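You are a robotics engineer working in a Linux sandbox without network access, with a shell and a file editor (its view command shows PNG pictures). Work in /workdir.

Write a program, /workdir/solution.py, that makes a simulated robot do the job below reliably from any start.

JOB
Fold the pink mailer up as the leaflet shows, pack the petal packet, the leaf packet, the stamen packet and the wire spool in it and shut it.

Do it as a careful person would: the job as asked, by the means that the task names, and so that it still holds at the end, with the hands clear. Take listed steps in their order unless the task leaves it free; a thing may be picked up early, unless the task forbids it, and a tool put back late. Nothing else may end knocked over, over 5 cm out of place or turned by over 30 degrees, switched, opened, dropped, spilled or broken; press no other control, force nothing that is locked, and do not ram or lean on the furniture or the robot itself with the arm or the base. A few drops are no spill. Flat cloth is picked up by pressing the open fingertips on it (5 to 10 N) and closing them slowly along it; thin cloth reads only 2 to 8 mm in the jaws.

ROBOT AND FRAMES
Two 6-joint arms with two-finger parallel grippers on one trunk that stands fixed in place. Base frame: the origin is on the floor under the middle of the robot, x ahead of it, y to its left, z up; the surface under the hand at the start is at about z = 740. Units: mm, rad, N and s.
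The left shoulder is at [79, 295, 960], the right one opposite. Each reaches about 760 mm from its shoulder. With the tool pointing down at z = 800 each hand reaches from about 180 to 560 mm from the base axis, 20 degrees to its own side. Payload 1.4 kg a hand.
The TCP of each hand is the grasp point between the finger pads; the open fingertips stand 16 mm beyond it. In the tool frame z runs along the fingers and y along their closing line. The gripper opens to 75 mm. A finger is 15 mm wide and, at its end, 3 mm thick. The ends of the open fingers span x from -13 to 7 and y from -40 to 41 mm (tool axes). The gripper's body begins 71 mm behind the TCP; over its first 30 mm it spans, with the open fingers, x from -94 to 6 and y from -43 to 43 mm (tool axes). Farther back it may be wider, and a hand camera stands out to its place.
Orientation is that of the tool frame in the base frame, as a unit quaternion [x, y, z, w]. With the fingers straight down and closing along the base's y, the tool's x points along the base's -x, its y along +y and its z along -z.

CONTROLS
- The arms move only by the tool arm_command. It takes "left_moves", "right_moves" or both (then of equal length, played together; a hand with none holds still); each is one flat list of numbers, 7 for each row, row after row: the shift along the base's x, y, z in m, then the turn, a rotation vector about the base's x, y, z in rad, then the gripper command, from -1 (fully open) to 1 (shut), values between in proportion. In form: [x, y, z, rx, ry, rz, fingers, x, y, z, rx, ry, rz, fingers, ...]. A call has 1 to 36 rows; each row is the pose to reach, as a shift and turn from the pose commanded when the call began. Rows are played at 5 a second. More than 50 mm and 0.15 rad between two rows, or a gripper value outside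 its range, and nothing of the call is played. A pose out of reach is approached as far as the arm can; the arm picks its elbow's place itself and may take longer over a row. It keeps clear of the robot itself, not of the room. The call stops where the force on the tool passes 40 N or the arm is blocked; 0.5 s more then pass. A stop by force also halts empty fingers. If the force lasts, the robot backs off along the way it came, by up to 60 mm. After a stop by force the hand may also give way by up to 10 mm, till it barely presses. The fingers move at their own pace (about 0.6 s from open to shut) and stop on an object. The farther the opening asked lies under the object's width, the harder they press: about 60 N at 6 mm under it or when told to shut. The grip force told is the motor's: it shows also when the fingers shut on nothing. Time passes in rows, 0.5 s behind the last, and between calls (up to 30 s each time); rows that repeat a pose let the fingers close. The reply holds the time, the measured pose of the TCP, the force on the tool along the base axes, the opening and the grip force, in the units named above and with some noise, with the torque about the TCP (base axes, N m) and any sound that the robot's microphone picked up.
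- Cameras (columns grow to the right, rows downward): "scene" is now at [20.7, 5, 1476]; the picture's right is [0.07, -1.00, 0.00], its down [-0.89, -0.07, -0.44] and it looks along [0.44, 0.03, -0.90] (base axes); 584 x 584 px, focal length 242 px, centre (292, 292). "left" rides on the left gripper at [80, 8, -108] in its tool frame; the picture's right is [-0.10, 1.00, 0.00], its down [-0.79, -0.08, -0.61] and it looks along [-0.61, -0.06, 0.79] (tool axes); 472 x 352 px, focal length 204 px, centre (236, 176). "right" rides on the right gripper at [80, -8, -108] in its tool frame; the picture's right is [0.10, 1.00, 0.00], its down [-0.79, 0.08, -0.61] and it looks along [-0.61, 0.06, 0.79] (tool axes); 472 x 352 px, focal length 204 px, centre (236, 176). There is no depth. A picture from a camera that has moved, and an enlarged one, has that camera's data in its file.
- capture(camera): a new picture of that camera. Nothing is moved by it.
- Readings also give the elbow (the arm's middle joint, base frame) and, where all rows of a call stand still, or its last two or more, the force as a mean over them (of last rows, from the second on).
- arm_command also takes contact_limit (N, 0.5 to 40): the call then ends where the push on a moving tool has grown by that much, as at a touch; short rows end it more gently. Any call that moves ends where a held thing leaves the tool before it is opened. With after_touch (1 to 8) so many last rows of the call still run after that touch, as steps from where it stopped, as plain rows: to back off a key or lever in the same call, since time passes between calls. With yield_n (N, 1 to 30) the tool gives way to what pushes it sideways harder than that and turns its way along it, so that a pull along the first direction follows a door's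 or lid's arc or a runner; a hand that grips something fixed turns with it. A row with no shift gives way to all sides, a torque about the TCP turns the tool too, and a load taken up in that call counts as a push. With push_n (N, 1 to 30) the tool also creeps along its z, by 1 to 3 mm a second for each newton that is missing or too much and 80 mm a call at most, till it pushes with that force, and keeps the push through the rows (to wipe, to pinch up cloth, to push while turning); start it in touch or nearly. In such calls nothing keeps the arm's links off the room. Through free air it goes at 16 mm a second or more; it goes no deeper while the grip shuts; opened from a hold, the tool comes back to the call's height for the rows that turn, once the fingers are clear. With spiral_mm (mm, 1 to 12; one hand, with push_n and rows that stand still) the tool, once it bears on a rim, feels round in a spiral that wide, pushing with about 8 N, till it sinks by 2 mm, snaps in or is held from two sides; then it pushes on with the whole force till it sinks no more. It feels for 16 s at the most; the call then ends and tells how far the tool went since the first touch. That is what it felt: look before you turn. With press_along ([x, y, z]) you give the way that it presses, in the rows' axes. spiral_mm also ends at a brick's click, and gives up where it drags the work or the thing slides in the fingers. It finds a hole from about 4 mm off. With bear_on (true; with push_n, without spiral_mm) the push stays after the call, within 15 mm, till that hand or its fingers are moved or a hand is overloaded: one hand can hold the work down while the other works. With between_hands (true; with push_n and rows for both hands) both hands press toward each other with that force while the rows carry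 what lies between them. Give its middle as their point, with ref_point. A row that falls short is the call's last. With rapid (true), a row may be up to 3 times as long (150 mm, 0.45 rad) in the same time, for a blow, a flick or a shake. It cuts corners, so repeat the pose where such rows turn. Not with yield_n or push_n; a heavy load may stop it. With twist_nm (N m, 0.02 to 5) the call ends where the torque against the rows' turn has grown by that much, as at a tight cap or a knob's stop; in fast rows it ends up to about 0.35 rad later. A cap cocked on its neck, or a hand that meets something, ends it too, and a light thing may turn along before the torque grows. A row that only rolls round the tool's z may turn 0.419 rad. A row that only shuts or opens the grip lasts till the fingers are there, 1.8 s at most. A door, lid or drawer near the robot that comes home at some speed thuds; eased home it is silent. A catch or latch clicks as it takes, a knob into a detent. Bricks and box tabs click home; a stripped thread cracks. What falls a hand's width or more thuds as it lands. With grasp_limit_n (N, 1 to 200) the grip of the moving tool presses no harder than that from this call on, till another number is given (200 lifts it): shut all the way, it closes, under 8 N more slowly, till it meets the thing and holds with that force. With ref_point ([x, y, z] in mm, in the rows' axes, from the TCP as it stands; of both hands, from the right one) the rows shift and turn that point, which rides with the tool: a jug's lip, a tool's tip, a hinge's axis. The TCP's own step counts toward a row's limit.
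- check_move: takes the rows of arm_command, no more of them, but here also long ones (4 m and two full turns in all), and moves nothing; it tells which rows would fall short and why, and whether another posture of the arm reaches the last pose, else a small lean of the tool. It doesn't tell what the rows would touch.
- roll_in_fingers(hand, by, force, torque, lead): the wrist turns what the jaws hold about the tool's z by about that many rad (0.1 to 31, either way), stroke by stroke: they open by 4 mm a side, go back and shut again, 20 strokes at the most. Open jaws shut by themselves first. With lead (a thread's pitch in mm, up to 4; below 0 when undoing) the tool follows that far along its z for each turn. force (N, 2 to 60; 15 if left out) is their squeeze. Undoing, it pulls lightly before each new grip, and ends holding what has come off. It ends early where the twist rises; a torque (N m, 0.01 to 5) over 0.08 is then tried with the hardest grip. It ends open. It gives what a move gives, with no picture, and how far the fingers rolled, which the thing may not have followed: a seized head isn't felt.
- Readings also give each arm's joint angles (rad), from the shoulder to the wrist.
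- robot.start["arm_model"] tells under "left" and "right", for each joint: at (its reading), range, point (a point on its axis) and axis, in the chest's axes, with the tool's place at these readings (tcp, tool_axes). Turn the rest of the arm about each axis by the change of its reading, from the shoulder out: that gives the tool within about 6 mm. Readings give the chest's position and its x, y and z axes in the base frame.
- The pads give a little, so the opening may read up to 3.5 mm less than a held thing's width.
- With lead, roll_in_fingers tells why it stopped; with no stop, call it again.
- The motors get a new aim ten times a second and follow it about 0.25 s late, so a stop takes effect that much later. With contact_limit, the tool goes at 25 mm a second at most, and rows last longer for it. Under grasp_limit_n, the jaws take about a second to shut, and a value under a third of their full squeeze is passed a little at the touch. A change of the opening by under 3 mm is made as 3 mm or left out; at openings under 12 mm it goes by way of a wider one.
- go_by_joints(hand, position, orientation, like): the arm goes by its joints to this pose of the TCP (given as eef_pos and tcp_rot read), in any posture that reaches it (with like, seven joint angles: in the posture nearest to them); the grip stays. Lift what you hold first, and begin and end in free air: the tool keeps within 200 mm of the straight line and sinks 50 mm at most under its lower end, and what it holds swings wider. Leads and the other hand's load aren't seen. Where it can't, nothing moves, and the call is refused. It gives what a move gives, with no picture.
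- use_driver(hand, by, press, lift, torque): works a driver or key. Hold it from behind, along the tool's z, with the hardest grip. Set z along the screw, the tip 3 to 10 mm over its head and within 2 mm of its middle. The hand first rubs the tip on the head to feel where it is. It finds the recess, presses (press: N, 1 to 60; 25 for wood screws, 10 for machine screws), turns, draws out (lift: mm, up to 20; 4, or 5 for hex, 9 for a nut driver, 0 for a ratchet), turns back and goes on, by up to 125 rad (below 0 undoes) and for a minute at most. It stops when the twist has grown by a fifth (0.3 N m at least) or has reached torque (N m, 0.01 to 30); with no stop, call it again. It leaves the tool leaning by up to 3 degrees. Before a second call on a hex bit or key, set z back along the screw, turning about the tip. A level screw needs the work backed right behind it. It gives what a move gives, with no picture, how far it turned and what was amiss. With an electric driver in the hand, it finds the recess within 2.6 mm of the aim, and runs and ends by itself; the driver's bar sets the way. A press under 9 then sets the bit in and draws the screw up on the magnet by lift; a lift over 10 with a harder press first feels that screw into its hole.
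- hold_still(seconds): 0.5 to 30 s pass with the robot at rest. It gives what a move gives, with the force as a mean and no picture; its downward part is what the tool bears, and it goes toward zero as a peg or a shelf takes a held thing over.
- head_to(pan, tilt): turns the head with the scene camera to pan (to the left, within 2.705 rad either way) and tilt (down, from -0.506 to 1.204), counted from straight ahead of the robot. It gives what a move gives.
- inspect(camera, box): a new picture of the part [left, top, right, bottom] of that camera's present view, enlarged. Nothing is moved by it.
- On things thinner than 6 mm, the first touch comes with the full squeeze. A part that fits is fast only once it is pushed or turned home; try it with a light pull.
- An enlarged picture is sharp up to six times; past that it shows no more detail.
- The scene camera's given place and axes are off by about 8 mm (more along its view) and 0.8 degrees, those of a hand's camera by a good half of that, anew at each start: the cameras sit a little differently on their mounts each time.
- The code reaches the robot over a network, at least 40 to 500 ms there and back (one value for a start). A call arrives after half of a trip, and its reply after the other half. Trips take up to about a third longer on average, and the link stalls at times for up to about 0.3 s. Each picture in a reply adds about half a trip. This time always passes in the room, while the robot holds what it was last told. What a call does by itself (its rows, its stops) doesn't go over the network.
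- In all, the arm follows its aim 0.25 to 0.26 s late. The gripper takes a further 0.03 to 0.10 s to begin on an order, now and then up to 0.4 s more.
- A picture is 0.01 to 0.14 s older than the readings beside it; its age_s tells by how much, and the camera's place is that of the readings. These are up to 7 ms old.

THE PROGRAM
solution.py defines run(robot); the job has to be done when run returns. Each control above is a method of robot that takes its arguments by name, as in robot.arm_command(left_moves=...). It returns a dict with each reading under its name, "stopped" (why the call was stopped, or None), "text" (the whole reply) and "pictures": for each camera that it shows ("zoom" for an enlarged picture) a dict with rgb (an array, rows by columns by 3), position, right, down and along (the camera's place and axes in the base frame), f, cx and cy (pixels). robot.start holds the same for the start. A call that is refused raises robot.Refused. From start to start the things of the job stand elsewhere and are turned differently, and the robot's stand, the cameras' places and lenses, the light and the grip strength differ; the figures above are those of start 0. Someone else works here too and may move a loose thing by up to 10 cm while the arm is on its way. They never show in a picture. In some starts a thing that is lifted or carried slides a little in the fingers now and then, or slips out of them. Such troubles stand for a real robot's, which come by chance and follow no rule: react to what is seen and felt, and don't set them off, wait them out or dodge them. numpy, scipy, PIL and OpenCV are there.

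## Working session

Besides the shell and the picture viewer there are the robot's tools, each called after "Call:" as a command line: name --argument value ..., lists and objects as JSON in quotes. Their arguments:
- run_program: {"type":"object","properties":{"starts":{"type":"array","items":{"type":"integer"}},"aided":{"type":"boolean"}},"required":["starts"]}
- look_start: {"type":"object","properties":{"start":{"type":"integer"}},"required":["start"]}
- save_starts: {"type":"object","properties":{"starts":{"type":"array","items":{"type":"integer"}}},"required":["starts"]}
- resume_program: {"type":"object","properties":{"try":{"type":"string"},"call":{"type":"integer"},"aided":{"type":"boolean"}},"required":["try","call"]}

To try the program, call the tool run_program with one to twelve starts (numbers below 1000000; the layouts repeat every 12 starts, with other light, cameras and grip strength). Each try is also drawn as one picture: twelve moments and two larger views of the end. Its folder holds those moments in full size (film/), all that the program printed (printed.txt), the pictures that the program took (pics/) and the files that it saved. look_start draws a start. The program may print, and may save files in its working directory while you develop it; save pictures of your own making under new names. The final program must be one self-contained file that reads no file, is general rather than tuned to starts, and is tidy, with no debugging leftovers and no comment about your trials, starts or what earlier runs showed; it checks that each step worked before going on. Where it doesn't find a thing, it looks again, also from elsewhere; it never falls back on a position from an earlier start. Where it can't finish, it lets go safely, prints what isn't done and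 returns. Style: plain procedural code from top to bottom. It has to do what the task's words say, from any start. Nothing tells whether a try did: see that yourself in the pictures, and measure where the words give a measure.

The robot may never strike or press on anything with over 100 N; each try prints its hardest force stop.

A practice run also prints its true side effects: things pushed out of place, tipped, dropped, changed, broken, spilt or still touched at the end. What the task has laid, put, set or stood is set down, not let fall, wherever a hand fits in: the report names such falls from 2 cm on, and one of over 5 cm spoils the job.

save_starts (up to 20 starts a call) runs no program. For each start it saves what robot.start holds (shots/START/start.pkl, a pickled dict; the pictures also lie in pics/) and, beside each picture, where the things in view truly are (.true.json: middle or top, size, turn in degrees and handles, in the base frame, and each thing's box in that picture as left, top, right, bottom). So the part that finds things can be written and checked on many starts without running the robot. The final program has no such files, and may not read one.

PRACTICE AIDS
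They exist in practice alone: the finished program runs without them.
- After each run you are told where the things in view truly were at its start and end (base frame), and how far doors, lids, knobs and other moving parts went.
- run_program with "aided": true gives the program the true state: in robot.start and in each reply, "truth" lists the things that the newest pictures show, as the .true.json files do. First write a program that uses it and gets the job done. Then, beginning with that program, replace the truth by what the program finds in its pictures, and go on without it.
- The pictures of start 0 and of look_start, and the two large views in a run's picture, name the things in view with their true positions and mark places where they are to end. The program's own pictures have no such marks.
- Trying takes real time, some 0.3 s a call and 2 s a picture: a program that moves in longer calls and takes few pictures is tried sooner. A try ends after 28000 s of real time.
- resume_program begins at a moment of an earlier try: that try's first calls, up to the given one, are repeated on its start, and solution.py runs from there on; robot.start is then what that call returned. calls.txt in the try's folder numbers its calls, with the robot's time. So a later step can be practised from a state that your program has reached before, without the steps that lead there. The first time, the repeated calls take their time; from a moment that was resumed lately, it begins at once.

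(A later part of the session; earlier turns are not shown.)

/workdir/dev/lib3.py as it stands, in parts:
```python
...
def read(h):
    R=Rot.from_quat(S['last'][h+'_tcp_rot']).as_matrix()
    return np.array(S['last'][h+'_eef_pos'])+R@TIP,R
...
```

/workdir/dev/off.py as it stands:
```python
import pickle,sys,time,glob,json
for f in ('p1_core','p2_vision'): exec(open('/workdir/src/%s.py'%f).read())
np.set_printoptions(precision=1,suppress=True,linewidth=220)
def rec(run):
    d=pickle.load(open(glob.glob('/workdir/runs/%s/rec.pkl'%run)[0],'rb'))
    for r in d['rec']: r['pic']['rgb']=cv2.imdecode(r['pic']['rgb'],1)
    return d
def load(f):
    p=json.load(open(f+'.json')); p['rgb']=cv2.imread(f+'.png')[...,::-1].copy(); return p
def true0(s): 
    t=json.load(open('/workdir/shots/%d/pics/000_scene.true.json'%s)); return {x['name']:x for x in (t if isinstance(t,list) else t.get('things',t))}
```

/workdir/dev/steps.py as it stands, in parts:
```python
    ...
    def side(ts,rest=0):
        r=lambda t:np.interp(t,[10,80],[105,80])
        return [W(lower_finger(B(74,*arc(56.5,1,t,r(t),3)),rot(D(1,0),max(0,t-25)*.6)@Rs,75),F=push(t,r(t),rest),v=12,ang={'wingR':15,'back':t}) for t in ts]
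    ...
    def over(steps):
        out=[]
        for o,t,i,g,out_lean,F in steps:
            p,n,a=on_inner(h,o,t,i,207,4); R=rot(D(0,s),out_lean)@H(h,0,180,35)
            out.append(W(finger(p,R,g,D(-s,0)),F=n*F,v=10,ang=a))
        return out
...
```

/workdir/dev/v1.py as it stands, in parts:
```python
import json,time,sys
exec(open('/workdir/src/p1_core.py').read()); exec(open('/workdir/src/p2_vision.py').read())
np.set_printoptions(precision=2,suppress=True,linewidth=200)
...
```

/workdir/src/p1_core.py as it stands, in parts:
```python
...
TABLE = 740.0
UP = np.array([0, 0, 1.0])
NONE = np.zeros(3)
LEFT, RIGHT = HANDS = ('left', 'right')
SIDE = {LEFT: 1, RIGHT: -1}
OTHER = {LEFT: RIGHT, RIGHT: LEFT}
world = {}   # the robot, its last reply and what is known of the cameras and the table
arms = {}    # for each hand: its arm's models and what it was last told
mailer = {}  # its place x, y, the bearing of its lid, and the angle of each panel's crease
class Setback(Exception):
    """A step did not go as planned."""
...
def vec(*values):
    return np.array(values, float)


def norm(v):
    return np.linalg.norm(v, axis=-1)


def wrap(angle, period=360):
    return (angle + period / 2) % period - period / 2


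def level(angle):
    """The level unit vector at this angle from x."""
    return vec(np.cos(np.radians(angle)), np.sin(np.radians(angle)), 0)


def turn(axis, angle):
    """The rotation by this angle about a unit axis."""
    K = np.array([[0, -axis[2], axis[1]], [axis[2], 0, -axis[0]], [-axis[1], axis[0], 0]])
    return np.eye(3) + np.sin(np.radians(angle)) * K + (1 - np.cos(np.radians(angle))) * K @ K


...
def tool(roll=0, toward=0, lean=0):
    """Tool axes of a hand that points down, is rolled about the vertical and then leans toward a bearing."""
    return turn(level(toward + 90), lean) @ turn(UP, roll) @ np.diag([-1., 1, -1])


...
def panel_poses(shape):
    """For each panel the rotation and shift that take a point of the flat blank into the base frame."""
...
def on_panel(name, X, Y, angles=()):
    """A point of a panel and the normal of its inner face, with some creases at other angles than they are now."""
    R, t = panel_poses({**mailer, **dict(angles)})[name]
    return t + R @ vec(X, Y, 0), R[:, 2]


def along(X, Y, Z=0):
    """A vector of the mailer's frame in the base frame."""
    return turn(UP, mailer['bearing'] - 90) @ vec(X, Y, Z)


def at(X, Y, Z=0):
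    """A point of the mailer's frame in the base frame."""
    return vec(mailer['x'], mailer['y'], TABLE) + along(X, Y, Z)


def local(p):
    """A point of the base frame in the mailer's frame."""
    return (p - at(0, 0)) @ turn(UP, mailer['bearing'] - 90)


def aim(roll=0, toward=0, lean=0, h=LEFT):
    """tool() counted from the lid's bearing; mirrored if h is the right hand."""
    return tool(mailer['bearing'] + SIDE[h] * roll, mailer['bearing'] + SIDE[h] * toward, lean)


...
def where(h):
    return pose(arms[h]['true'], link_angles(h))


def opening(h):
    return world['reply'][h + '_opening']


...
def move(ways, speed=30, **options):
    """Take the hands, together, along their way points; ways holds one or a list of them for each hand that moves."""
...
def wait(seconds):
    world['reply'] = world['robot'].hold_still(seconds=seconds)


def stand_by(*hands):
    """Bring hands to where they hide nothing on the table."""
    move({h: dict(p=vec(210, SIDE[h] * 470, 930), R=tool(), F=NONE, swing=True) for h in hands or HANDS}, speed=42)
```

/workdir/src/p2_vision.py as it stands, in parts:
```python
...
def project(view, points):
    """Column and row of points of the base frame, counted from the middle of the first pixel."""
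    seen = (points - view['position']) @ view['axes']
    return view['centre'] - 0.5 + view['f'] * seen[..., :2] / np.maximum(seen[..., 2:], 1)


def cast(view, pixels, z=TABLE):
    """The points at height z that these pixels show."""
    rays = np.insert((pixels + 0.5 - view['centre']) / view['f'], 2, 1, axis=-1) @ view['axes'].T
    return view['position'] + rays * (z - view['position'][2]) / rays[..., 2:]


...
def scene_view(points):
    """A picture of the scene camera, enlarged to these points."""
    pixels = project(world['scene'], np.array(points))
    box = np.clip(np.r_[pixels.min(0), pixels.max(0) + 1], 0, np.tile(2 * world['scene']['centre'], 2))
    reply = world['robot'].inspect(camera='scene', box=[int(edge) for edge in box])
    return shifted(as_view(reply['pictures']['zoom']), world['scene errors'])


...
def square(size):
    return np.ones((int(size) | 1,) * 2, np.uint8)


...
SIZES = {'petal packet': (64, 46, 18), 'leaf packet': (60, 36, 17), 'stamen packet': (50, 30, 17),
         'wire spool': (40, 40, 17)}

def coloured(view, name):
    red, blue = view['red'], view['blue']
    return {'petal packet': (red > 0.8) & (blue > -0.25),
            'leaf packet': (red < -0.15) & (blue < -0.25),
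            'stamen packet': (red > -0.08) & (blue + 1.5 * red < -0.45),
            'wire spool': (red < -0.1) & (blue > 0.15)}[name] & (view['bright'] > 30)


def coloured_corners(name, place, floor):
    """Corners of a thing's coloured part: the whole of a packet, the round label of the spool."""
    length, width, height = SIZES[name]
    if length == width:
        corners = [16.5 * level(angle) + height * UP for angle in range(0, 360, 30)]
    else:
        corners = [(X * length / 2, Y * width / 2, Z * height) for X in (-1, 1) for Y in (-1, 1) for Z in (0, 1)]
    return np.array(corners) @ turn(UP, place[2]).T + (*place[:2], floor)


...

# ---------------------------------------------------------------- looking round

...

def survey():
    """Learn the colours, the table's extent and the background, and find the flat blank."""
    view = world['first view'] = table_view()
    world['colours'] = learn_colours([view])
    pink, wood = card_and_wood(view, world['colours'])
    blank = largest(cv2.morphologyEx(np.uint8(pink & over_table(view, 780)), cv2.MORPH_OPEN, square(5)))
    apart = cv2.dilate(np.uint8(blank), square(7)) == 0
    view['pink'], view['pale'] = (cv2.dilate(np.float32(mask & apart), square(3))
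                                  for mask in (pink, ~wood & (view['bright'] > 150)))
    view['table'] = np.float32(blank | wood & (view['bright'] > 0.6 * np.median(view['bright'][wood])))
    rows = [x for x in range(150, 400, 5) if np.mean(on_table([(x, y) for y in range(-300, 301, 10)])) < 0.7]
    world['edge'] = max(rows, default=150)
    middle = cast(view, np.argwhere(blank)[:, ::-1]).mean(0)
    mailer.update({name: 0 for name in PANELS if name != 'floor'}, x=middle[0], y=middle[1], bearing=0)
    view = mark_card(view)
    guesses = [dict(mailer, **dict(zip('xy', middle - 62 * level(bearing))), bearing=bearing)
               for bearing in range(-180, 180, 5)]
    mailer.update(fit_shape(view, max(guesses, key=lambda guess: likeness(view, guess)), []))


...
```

```bash
cd /workdir; python3 - <<'E'
s=open('/workdir/src/p2_vision.py').read()
a=s.index("def coloured(view, name):"); b=s.index("def coloured_corners")
s=s[:a]+'''def coloured_patches(view, name, colours):
    """The hulls of the patches in a thing's colour that lie over the table, the largest first."""
    red, blue = view['red'] - colours[1][0], view['blue'] - colours[1][1]
    mask = {'petal packet': (red > 0.55) & (blue > 0.15), 'leaf packet': (red < -0.35) & (blue < 0.05),
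            'stamen packet': (red > -0.25) & (blue < -0.5), 'wire spool': (red < -0.38) & (blue > 0.55)}[name]
    mask = cv2.morphologyEx(np.uint8(mask & (view['bright'] > 35)), cv2.MORPH_CLOSE, square(5))
    patches = []
    for blob in cv2.findContours(mask, cv2.RETR_EXTERNAL, cv2.CHAIN_APPROX_NONE)[0]:
        hull = np.float32(cv2.convexHull(blob))
        outline = cast(view, hull[:, 0], TABLE + 10)
        area, (x, y, _) = cv2.contourArea(np.float32(outline[:, :2])), outline.mean(0)
        if 60 < area < 7000 and world['edge'] - 30 < x < world['edge'] + 520 and abs(y) < 660:
            patches.append((area, hull))
    return [hull for _, hull in sorted(patches, key=lambda patch: -patch[0])[:3]]


'''+s[b:]
a=s.index("def coloured_corners"); b=s.index("# ---------------------------------------------------------------- looking round")
s=s[:a]+'''def coloured_corners(name, place):
    """Corners of a thing's coloured part: the whole of a packet, the round label of the spool."""
    length, width, height = SIZES[name]
    if length == width:
        corners = [16.5 * level(angle) + height * UP for angle in range(0, 360, 30)]
    else:
        corners = [(X * length / 2, Y * width / 2, Z * height) for X in (-1, 1) for Y in (-1, 1) for Z in (0, 1)]
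    return np.array(corners) @ turn(UP, place[2]).T + (*place[:2], TABLE)


def find_thing(view, name, colours):
    """A thing's x, y and the bearing of its long side, or None if the picture does not show it whole."""
    for hull in coloured_patches(view, name, colours):
        def overlap(place):
            outline = cv2.convexHull(np.float32(project(view, coloured_corners(name, place))))
            common = cv2.intersectConvexConvex(hull, outline)[0]
            return common / (cv2.contourArea(hull) + cv2.contourArea(outline) - common)

        x, y, _ = cast(view, hull[:, 0], TABLE + 10).mean(0)
        place = max((vec(x, y, bearing) for bearing in range(0, 180, 15)), key=overlap)
        for step in (6, 6, 3, 3, 1.5, 1.5, 0.7, 0.4):
            for way in np.diag([1, 1, 2]):
                place = max((place + way * step * k for k in (0, -1, 1)), key=overlap)
        if overlap(place) > 0.6:
            return place
    return None


'''+s[b:]
s=s.replace('''def survey():''','''def locate(name, overview):
    """find_thing() in pictures enlarged to the patches of the thing's colour in an overview."""
    for hull in coloured_patches(overview, name, world['colours']):
        spot = cast(overview, hull[:, 0], TABLE + 10).mean(0)
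        place = find_thing(scene_view([spot + 110 * level(bearing) for bearing in (0, 90, 180, 270)]), name,
                           world['colours'])
        if place is not None:
            return place
    return None


def survey():''')
open('/workdir/src/p2_vision.py','w').write(s)
E
cat > src/p3_steps.py <<'E'
# ---------------------------------------------------------------- way points on the card

def beside(h, out, Y, Z=0):
    """A point of the mailer's frame, this far out toward a hand's side."""
    return at(-SIDE[h] * out, Y, Z)


def behind(name, X, Y, gap, angles):
    """The point this far behind the middle of a panel's card, and the way in which a push there folds it."""
    p, normal = on_panel(name, X, Y, angles)
    return p - gap * normal, normal


def finger(p, R, g, toward=-UP):
    """The way point that brings one fingertip of the open hand to p: the one that lies farther toward a direction."""
    offset = np.sign(R[:, 1] @ toward) * g / 2
    return dict(p=p - offset * R[:, 1], R=R, g=g, at=vec(0, offset, 0))


def riding(h, name, X, Y, slant, angles=()):
    """The way point of a hand that has a panel between its jaws. It comes from its own side, and by `slant` from
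    the panel's far end."""
    R, t = panel_poses({**mailer, **dict(angles)})[name]
    z, y = level(slant) * (SIDE[h], -1, 0), -SIDE[h] * UP
    return dict(p=t + R @ vec(-SIDE[h] * X, Y, 0), R=R @ np.column_stack([np.cross(y, z), y, z]), at=NONE, v=14)


def bulge(R, normal):
    """How far the last 22 mm of the shut fingers stand out from their tip in a direction."""
    x, y, z = normal @ R
    return max(abs(y) * (3 + back / 7) + max(6 * x, -(5 + 0.86 * back) * x) - back * z for back in (0, 22))


def spring(angle, length, rest=0):
    """The moment (N mm) with which a crease of this length resists, when it is folded beyond where it rests."""
    return length * np.radians(np.clip(angle - rest, 0, 17 + 0.37 * max(angle - 17, 0)))


def drawn_back(point, distance, **more):
    """A way point on the way to another one, this far back along the fingers."""
    return dict(point, by=-distance * point['R'][:, 2], **more)


def take_panel(ways, grip, distance, g):
    """Bring open jaws round panels, along the fingers, and shut them."""
    move({h: [drawn_back(way, distance, g=g, swing=True, v=40), dict(way, v=20)] for h, way in ways.items()})
    move({h: dict(g=0, n=7) for h in ways}, grasp_limit_n=grip)


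def leave(h, g, distance):
    """Way points that open the jaws and draw the hand back along its fingers."""
    return [dict(F=NONE, n=2), dict(g=g, n=3), dict(by=-distance * arms[h]['R'][:, 2], v=20)]


def expect(angles):
    """Note where creases should rest now; from here on, pictures are searched for them."""
    mailer.update(angles)
    world['creased'] |= set(angles)


# ---------------------------------------------------------------- moving the mailer

def slide_blank(x, y, bearing):
    """Press two fingertips on the flat blank and draw it toward a place."""
    missing = wrap(bearing - mailer['bearing'])
    start, end = at(0, 45), vec(x - 20 * (abs(missing) > 30), y, TABLE) + 45 * level(bearing)
    angle = np.clip(1.3 * missing + 4 * np.sign(missing), -70, 70) * (start[0] - end[0] < 60)
    spots = {h: at(0, 15, 3) + 100 * SIDE[h] * level(90 - angle / 2) for h in HANDS}
    move({h: [dict(p=spots[h] + 60 * UP, R=tool(0, 135 * SIDE[h], 22), g=0, at=NONE, swing=True, v=40),
              dict(p=spots[h] + 8 * UP)] for h in HANDS})
    paths = {h: [start + (end - start) * t + turn(UP, angle * t) @ (spots[h] - start) for t in np.linspace(0, 1, 9)]
             for h in HANDS}
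    n = int(max(norm(path[1] - path[0]) for path in paths.values()) / 12) + 1
    move({h: [dict(p=path[0], n=2), dict(F=-3.5 * UP, n=2)]
          + [dict(p=b, F=-3.5 * UP + 1.6 * (b - a) / (norm(b - a) + 0.1), n=n) for a, b in zip(path, path[1:])]
          + [dict(n=1)] for h, path in paths.items()})
    move({h: [dict(F=NONE, n=2), dict(by=50 * UP, v=20)] for h in HANDS})


def on_front(k, angle=88, lift=0):
    """The way point of the hand that has the front wall between its jaws."""
    X, Y, *stance = arms[k]['hold']
    return dict(p=on_panel('front', X, Y, {'front': angle})[0] + lift * UP, at=NONE, F=NONE,
                R=turn(along(1, 0), 90 - angle) @ aim(*stance))


def take_front(k, X=None):
    """Grip the front wall: with a hand that leans out to its side, or with an upright one at X."""
    Y = -89 if world['packed'] else -80.5
    arms[k]['hold'] = (-38 * SIDE[k], Y, -90 * SIDE[k], 90 * SIDE[k], 35) if X is None else (X, Y, 90)
    take_panel({k: on_front(k, min(90, mailer['front'] + 4))}, grip=40, distance=80, g=60)
    if not 0.3 < opening(k) < 8:
        raise Setback('the front wall is not between the jaws')
    arms[k]['hold'] = (local(where(k)[0])[0], *arms[k]['hold'][1:])


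def carry(k, x, y, bearing):
    """Take the mailer to a place by its front wall, and hold it down there."""
    move({k: dict(on_front(k, lift=5), n=2)})
    mailer.update(x=x, y=y, bearing=bearing, front=88)
    move({k: [dict(on_front(k, lift=5), v=14), dict(on_front(k), n=2), dict(F=-8 * UP, n=2)]})
    p, R = where(k)
    across = R[:, 1] * np.sign(R[:, 1] @ along(0, 1))
    mailer['bearing'] = np.degrees(np.arctan2(across[1], across[0]))
    mailer['x'], mailer['y'], _ = at(0, 0) + p - on_front(k)['p']


def work_place(step):
    """Where the mailer is to lie for a step, with all of it on the table: x, y and the lid's bearing."""
    x, margin, y, bearing = {'front': (380, 135, 40, -60), 'back': (388, 100, 48, -42), 'sides': (400, 115, 0, 0)}[step]
    return max(x, world['edge'] + margin), y, bearing


def lies_at(x, y, bearing):
    return np.hypot(mailer['x'] - x, mailer['y'] - y) < 18 and abs(wrap(mailer['bearing'] - bearing)) < 6


# ---------------------------------------------------------------- front and back wall

def pin_floor(k):
    p = at(0, 26, 3)
    move({k: [dict(p=p + 60 * UP, R=aim(90, -30, 25), g=0, at=NONE, swing=True), dict(p=p + 3 * UP, v=20)]},
         grasp_limit_n=200)
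    move({k: [dict(p=p - 2 * UP, n=2), dict(F=-3 * UP, n=2), dict(F=-16 * UP, n=4)]})


def get_under_front():
    """The right hand grips the front wall's edge against a fingertip on the floor, and rolls it up a little;
    a left finger slips under it."""
    def rolled(angle, g):
        R = turn(along(-1, 0), angle - 2.3) @ aim(90)
        return dict(finger(at(68, -50, 3), R, g, along(0, 1)), n=1)

    flat, start = aim(90, 180, 68), rolled(0, 75)
    move({RIGHT: [drawn_back(start, 70, swing=True, n=0), drawn_back(start, 4, v=20, n=0)],
          LEFT: [dict(finger(at(-68, -135, 60), flat, 75), swing=True), dict(finger(at(-68, -130, 8), flat, 75), v=20)]})
    move({RIGHT: [dict(start, at=NONE, n=2), dict(F=-15 * UP, n=3), dict(n=1), dict(rolled(0, 70), at=NONE, g=0, n=6)]},
         grasp_limit_n=10)
    if not 58 < opening(RIGHT) < 73:
        raise Setback("the front wall's edge is not in the jaws")
    move({RIGHT: [dict(rolled(angle, opening(RIGHT)), g=0) for angle in (7, 14, 20)],
          LEFT: [dict(n=4), dict(finger(at(-68, -100, 8), flat, 75), n=2), dict(by=3 * UP, n=1)]})
    move({RIGHT: [dict(by=along(0, -7, 2), g=75, F=NONE, n=4), dict(by=along(0, 15, 50))]})


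def fold_front():
    """Raise the front wall with a flat finger, and bend it well over so that it stays upright."""
    def pushing(angles, g, rest):
        for angle in angles:
            p, normal = behind('front', -60, -104.5, 3 if g else 4, {'front': angle})
            R = aim(90, 180, 68 if g else np.clip(180 - angle, 48, 55))
            yield dict(finger(p, R, g), F=normal * spring(angle, 205, rest) / 48, v=12)

    rest, ready = mailer['front'], dict(p=at(-60, -125, 25), R=aim(90, 180, 55), g=0)
    expect({'front': 86})
    if rest < 35:
        get_under_front()
        pin_floor(RIGHT)
        move({LEFT: [*pushing((25, 35, 50, 65, 80, 95), 75, 0)]})
        move({LEFT: [*pushing((80, 65, 50), 75, 50), finger(ready['p'], aim(90, 180, 68), 75), ready]})
    else:
        pin_floor(RIGHT)
        move({LEFT: [dict(ready, by=60 * UP, swing=True), ready]})
    move({LEFT: [*pushing((45, 65, 80, 100, 110, 120, 130, 138, 145), 0, max(rest, 50))]})
    wait(6)
    move({LEFT: [*pushing((130, 115, 100, 85, 70), 0, 85), dict(by=along(0, -30, 70))],
          RIGHT: [dict(n=10), dict(F=NONE, n=2), dict(by=90 * UP)]})


def raise_back():
    """Lift the mailer by its front wall, lay its lid on a finger, and raise the back wall with that finger."""
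    def pushing(angles, rest):
        for angle in angles:
            lever = np.interp(angle, (10, 80), (105, 80))
            p, normal = behind('back', 74, 56.5 + lever, 3, {'back': angle})
            yield dict(finger(p, turn(along(1, 0), 0.6 * max(0, angle - 25)) @ aim(0, -90, 68), 75), v=12,
                       F=normal * (spring(angle, 205, rest) + 24 * level(angle)[0]) / lever)

    take_front(LEFT, -15)
    move({LEFT: dict(on_front(LEFT, 90, 110), v=15)})
    mailer.update(zip(('x', 'y', 'bearing'), work_place('back')))
    move({LEFT: dict(on_front(LEFT, 90, 110), v=12)})
    path = [finger(at(*p), aim(0, -90, 68), 75) for p in ((165, 168, 70), (158, 165, 6), (112, 165, 6), (76, 160, 8))]
    move({RIGHT: [dict(path[0], swing=True), dict(path[1], v=20)]})
    move({RIGHT: path[2:]}, speed=10)
    move({LEFT: dict(on_front(LEFT, 90), v=15)})
    inner = finger(at(-15, -28, 8), aim(90, 0, 1), 56, along(0, 1))
    move({LEFT: [dict(g=56, n=4), dict(inner, v=8), dict(by=-5 * UP, n=2), dict(F=-16 * UP, n=4)]})
    expect({'back': 48, 'lid': 9, 'left wing': 0, 'right wing': 10})
    move({RIGHT: [*pushing((20, 35, 50, 65, 80, 97), 0)]})
    wait(2)
    move({RIGHT: [*pushing((80, 65, 50), 55), dict(by=along(85, 0), F=NONE)]})
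    move({LEFT: leave(LEFT, 56, 85)})


def fold_back():
    """Pin the left side of the blank and bend the back wall well over, so that it stays upright."""
    def pushing(angles, rest):
        for angle in angles:
            p, normal = behind('back', 5, 148.5, 5, {'back': angle})
            yield dict(p=p, R=aim(45, -45, np.interp(angle, (60, 85, 110, 140), (72, 64, 50, 35))), g=0, v=14,
                       F=normal * (spring(angle, 205, rest) + 24 * level(angle)[0]) / 77)

    rest = mailer['back']
    start = dict(next(pushing([min(rest, 60) - 6], 180)), F=NONE)
    move({RIGHT: [dict(p=at(165, 160, 60), R=aim(30, -60, 66), g=0, at=NONE, swing=True),
                  dict(p=at(25, 185, 55), R=start['R']), start],
          LEFT: [dict(p=at(-198, -10, 90), R=aim(), g=52, at=NONE, swing=True), dict(p=at(-198, -10, 8), v=20),
                 dict(by=-6 * UP, n=2), dict(F=-20 * UP, n=4)]}, grasp_limit_n=200)
    expect({'back': 86})
    move({RIGHT: [*pushing((55, 70, 85, 100, 110, 120, 130, 138, 146), rest)]})
    wait(6)
    move({RIGHT: [*pushing((135, 120, 105, 90, 75), 88), dict(by=along(60, 50, 10), F=NONE)]})
    move({LEFT: [dict(F=NONE, n=2), dict(by=along(-10, 0, 80))]})


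def bring(step):
    take_front(LEFT, -15)
    carry(LEFT, *work_place(step))
    move({LEFT: leave(LEFT, 56, 85)})


# ---------------------------------------------------------------- ears and side walls

def fold_ear(h, name):
    """Push an ear in, well past square, with the shut fingers."""
    def pushing(angles, rest, gap=0):
        for angle in angles:
            stance = (75, 90, 40) if front else [np.interp(angle, (20, 135), ends)
                                                 for ends in ((15, 5), (100, 172), (50, 45))]
            R, (p, normal) = aim(*stance, h=h), on_panel(name, -133 * SIDE[h], -86 if front else 86, {name: angle})
            yield dict(p=p - normal * (1.5 + gap + bulge(R, normal)), R=R, g=0, at=NONE, v=12,
                       F=normal * spring(angle, 57, rest) / 38)

    front, rest, out = 'front' in name, mailer[name], -SIDE[h]
    start = next(pushing([-8], 0, 10 if front else 20))
    move({h: [dict(start, by=along(60 * out, 0, 50), swing=True, v=40), dict(start, by=along(30 * out, 0, 5)),
              dict(start, v=20)]}, grasp_limit_n=200)
    expect({name: 88})
    move({h: [*pushing((0, 25, 50, 70, 90, 110, 128, 138, 145), rest)]})
    wait(4)
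    move({h: [*pushing((130, 110, 90, 70), 92), dict(by=along(50 * out, -10, 30), F=NONE)]})


def fold_ears(h):
    k = OTHER[h]
    take_front(k)
    carry(k, *work_place('sides'))
    for name in open_ears(h):
        fold_ear(h, name)
    move({k: leave(k, 56, 85)})


def open_ears(h):
    return [name for name in (h + ' front ear', h + ' back ear') if mailer[name] < 65]


def right_lid(h):
    """Grip a wing, pull the back wall upright by it, and bend it and the lid back, out of the side wall's way."""
    def gripping(back, lid, wing):
        return riding(h, name, 110, 183, 35, {'back': back, 'lid': lid, name: wing})

    k, name, x = OTHER[h], h + ' wing', work_place('sides')[0]
    take_front(k)
    carry(k, x - 10, 0, 20 * SIDE[h])
    take_panel({h: gripping(mailer['back'], mailer['lid'], mailer[name])}, grip=12, distance=70, g=70)
    move({h: [gripping(90, -5, 0), dict(gripping(93, -16, -27), F=along(0, -1)), dict(n=10)]})
    expect({'back': 86, 'lid': -6, name: -10})
    move({h: dict(gripping(88, -8, -12), F=NONE)})
    move({h: leave(h, 50, 75)})
    carry(k, x, 0, 0)
    move({k: leave(k, 56, 85)})


def side_angles(h, outer, top, inner):
    return {h + ' outer': outer, h + ' top': top, h + ' inner': inner}


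def raise_side(h):
    """Tilt the mailer, lay its side on a finger, and raise the outer wall with that finger."""
    def pushing(angles, rest):
        for angle in angles:
            p, normal = behind(h + ' inner', -195 * SIDE[h], -8, 3, side_angles(h, min(angle, 90), max(angle - 90, 0), 0))
            yield dict(finger(p, flat, 75), F=normal * spring(angle, 115, rest) / 97, v=12)

    k = OTHER[h]
    take_front(k)
    carry(k, *work_place('sides'))
    flat, down = aim(0, 90, 68, h), dict(p=arms[k]['p'], R=arms[k]['R'], n=5)
    tilt, edge = turn(along(0, SIDE[h]), 7.5), beside(k, 98, 0)
    move({h: [dict(finger(beside(h, 250, -8, 70), flat, 75), swing=True),
              dict(finger(beside(h, 245, -8, 8), flat, 75), v=20)],
          k: [dict(F=NONE, n=2), dict(p=edge + tilt @ (down['p'] - edge), R=tilt @ down['R'], n=5)]})
    move({h: dict(finger(beside(h, 195, -8, 10), flat, 75), v=12)})
    move({k: [down, dict(F=-12 * UP, n=3)]})
    expect(side_angles(h, 48, 0, 0))
    move({h: [*pushing((20, 35, 50, 65, 80, 90, 110), 0)]})
    wait(2)
    move({h: [*pushing((80, 60), 50), dict(by=along(-60 * SIDE[h], 0), F=NONE)]})
    move({k: leave(k, 56, 85)})


def fold_side(h):
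    """Fold the inner wall over the ears and down, pinch the two walls together and press their tabs home."""
    def pushing(outer, top, inner, g, lean, force):
        p, normal = behind(h + ' inner', -207 * SIDE[h], -8, 4, side_angles(h, outer, top, inner))
        R = turn(along(0, -SIDE[h]), lean) @ aim(0, 180, 35, h)
        return dict(finger(p, R, g, along(SIDE[h], 0)), F=normal * force, v=10)

    k = OTHER[h]
    take_front(k)
    carry(k, *work_place('sides'))
    start = pushing(38, 0, 0, 52, 38, 0)
    move({h: [dict(start, by=along(-45 * SIDE[h], 0, 10), swing=True, v=30), dict(start, v=15)],
          k: dict(F=-12 * UP, n=3)}, grasp_limit_n=200)
    expect(side_angles(h, 90, 81, 99))
    move({h: [pushing(*stage) for stage in ((55, 0, 0, 52, 32, 0.3), (72, 0, 0, 52, 22, 0.6), (90, 0, 0, 52, 12, 1),
                                            (90, 25, 15, 52, 5, 2), (90, 45, 30, 52, 0, 2), (90, 60, 45, 52, 0, 2))]})
    move({h: [pushing(90, top, inner, g, 0, 2) for top, inner, g in ((75, 50, 52), (80, 60, 44), (80, 75, 34), (80, 86, 26))]})
    move({h: [dict(p=beside(h, 95, -8, 30), g=18, F=NONE, at=NONE, n=2), dict(by=4 * UP, g=0, n=3), dict(n=8)]},
         grasp_limit_n=40)
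    move({h: [dict(g=15, n=2), dict(g=0, n=7), dict(by=-8 * UP, F=-16 * UP, n=8), dict(n=3)]}, grasp_limit_n=9)
    move({h: leave(h, 40, 70)})
    move({k: leave(k, 56, 85)})
    stand_by(k)
    press_side(h)


def press_side(h):
    """Press on the top of a side wall till its tabs click."""
    move({h: [dict(p=beside(h, 93, -20, 95), R=aim(-90, 90, 10, h), g=16, at=NONE, swing=True),
              dict(p=beside(h, 93, -20, 70), v=15)]}, grasp_limit_n=200)
    move({h: [dict(by=-5 * UP, n=2), dict(F=-10 * UP, n=3), dict(F=-28 * UP, n=8), dict(n=2)]})
    move({h: [dict(F=NONE, n=3), dict(by=50 * UP, v=20)]})


# ---------------------------------------------------------------- the lid

def fold_tuck():
    """Grip the tuck flap from the side and bend it well over."""
    def gripping(lid, tuck, force=0):
        return dict(riding(LEFT, 'tuck', 62, 260, 40, {'lid': lid, 'tuck': tuck}), F=along(0, force))

    take_front(RIGHT)
    carry(RIGHT, 410, -15, -10)
    start = gripping(mailer['lid'], mailer['tuck'])
    move({LEFT: [dict(start, by=along(-55, 0), g=60, swing=True, v=40), dict(start, v=20)]})
    move({LEFT: dict(g=0, n=6)}, grasp_limit_n=40)
    expect({'tuck': 66, 'lid': -6})
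    move({LEFT: [gripping(*stage) for stage in ((8, 20), (10, 45), (0, 70, 1), (-14, 93, 2), (-28, 116, 2.8))]})
    wait(5)
    move({LEFT: [gripping(-10, 90, 1), gripping(2, 66)]})
    move({LEFT: leave(LEFT, 40, 60)})
    carry(RIGHT, 420, 0, 0)
    move({RIGHT: leave(RIGHT, 56, 85)})


def fold_wings():
    """Grip both wings, fold them in and lead them into the box; then lower the lid on by its edge."""
    def gripping(h, wing, lid, x, slant=32, force=0):
        angles = {h + ' wing': wing, 'lid': lid, 'x': x}
        return dict(riding(h, h + ' wing', 125, 174, slant, angles), F=-force * UP)

    def let_go(h):
        return [dict(g=22, F=NONE, n=3), dict(by=-40 * arms[h]['R'][:, 2], v=15), dict(by=along(-60 * SIDE[h], 0, 30))]

    def over_edge(lid, height=0, force=0):
        return dict(p=on_panel('lid', 20, 229.6, {'lid': lid})[0] + (height - 1) * UP, R=aim(70, -125, 35), g=18,
                    F=-force * UP, v=12)

    x = mailer['x']
    take_panel({h: gripping(h, mailer[h + ' wing'], mailer['lid'], x) for h in HANDS}, grip=25, distance=50, g=50)
    expect({'lid': 45, 'left wing': 88, 'right wing': 88})
    mailer.update(x=535, y=0, bearing=0)
    for stages in (((15, 0, x), (35, 0, 450), (55, 0, 480), (75, 2, 515), (92, 7, 535)),
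                   ((92, 17, 535, 32, 0.5), (92, 27, 535, 33, 1))):
        move({h: [dict(gripping(h, *stage), n=4) for stage in stages] for h in HANDS})
    move({LEFT: dict(F=-2.5 * UP, n=3), RIGHT: let_go(RIGHT)})
    move({RIGHT: [dict(over_edge(26, 40), by=along(60, 0), swing=True, v=30), over_edge(26, 30), over_edge(26, 3),
                  over_edge(30, 0, 2)]})
    move({LEFT: let_go(LEFT)})
    move({RIGHT: [over_edge(lid, 0, 3) for lid in (38, 47, 57)]})
    wait(5)
    move({RIGHT: [dict(by=30 * UP, F=NONE, v=5), dict(by=along(40, 0, 50))]})


def shut_lid():
    """Pin the box, push the tuck flap in behind the front wall with one finger and press the lid down with the other."""
    def on_tuck(lid, tuck, gap=0, g=36, steep=55):
        p, normal = on_panel('tuck', 0, 263, {'lid': lid, 'tuck': tuck})
        moment = 164 * np.clip(np.radians(tuck - rest + 22), 0, 0.58 + 0.004 * tuck) * (tuck > rest)
        down, back, _ = level(min(tuck + lid - 90, steep))
        return dict(finger(p - normal * (gap + 3 + 3 * max(0, -normal[2] - 0.6)), R, g), n=3,
                    F=moment / 34 * along(0, back, -down))

    def on_lid(lid, g, force):
        p, normal = behind('lid', 0, 209, 2.5, {'lid': lid})
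        return dict(finger(p, R, g, UP), F=normal * force, n=3)

    lid, rest, R = mailer['lid'], mailer['tuck'], aim(90, 180, 48)
    R = turn(R[:, 1] * np.sign(R[2, 1]), 15) @ R
    move({LEFT: [dict(p=at(-150, 0, 85), R=aim(90, 90, 35), g=56, at=NONE, swing=True), dict(p=at(-105, 0, 76), v=20),
                 dict(p=at(-91.5, 0, 74), n=3), dict(by=-5 * UP, n=2), dict(F=-5 * UP, n=2), dict(F=-22 * UP, n=4)],
          RIGHT: [dict(on_tuck(lid, rest, 50), swing=True, n=0), dict(on_tuck(lid, rest, 8), v=20, n=0)]},
         grasp_limit_n=200)
    expect({'lid': 90, 'tuck': 90})
    move({RIGHT: [on_tuck(*stage) for stage in ((lid, rest), (lid + 1, 80), (lid + 2, 92), (46, 104), (47, 116))]})
    move({RIGHT: [on_tuck(*stage, 0, 33, 50) for stage in ((54, 116), (61, 114), (68, 112))]})
    move({RIGHT: [on_lid(*stage) for stage in ((70, 45, 2.5), (74, 60, 3), (82, 60, 3), (90, 60, 3.5), (92, 60, 7))]})
    move({LEFT: [dict(F=NONE, n=3), dict(by=along(-30, 0, 40))]})
    wait(5)
    move({RIGHT: [dict(F=NONE, n=3), dict(by=along(0, -10, 15), v=5), dict(by=along(30, -10, 70))]})


E
grep -h -i "opening\| g[0-9=]" runs/03[38]_start0/log.txt | head -20
```

```text
(no output)
```

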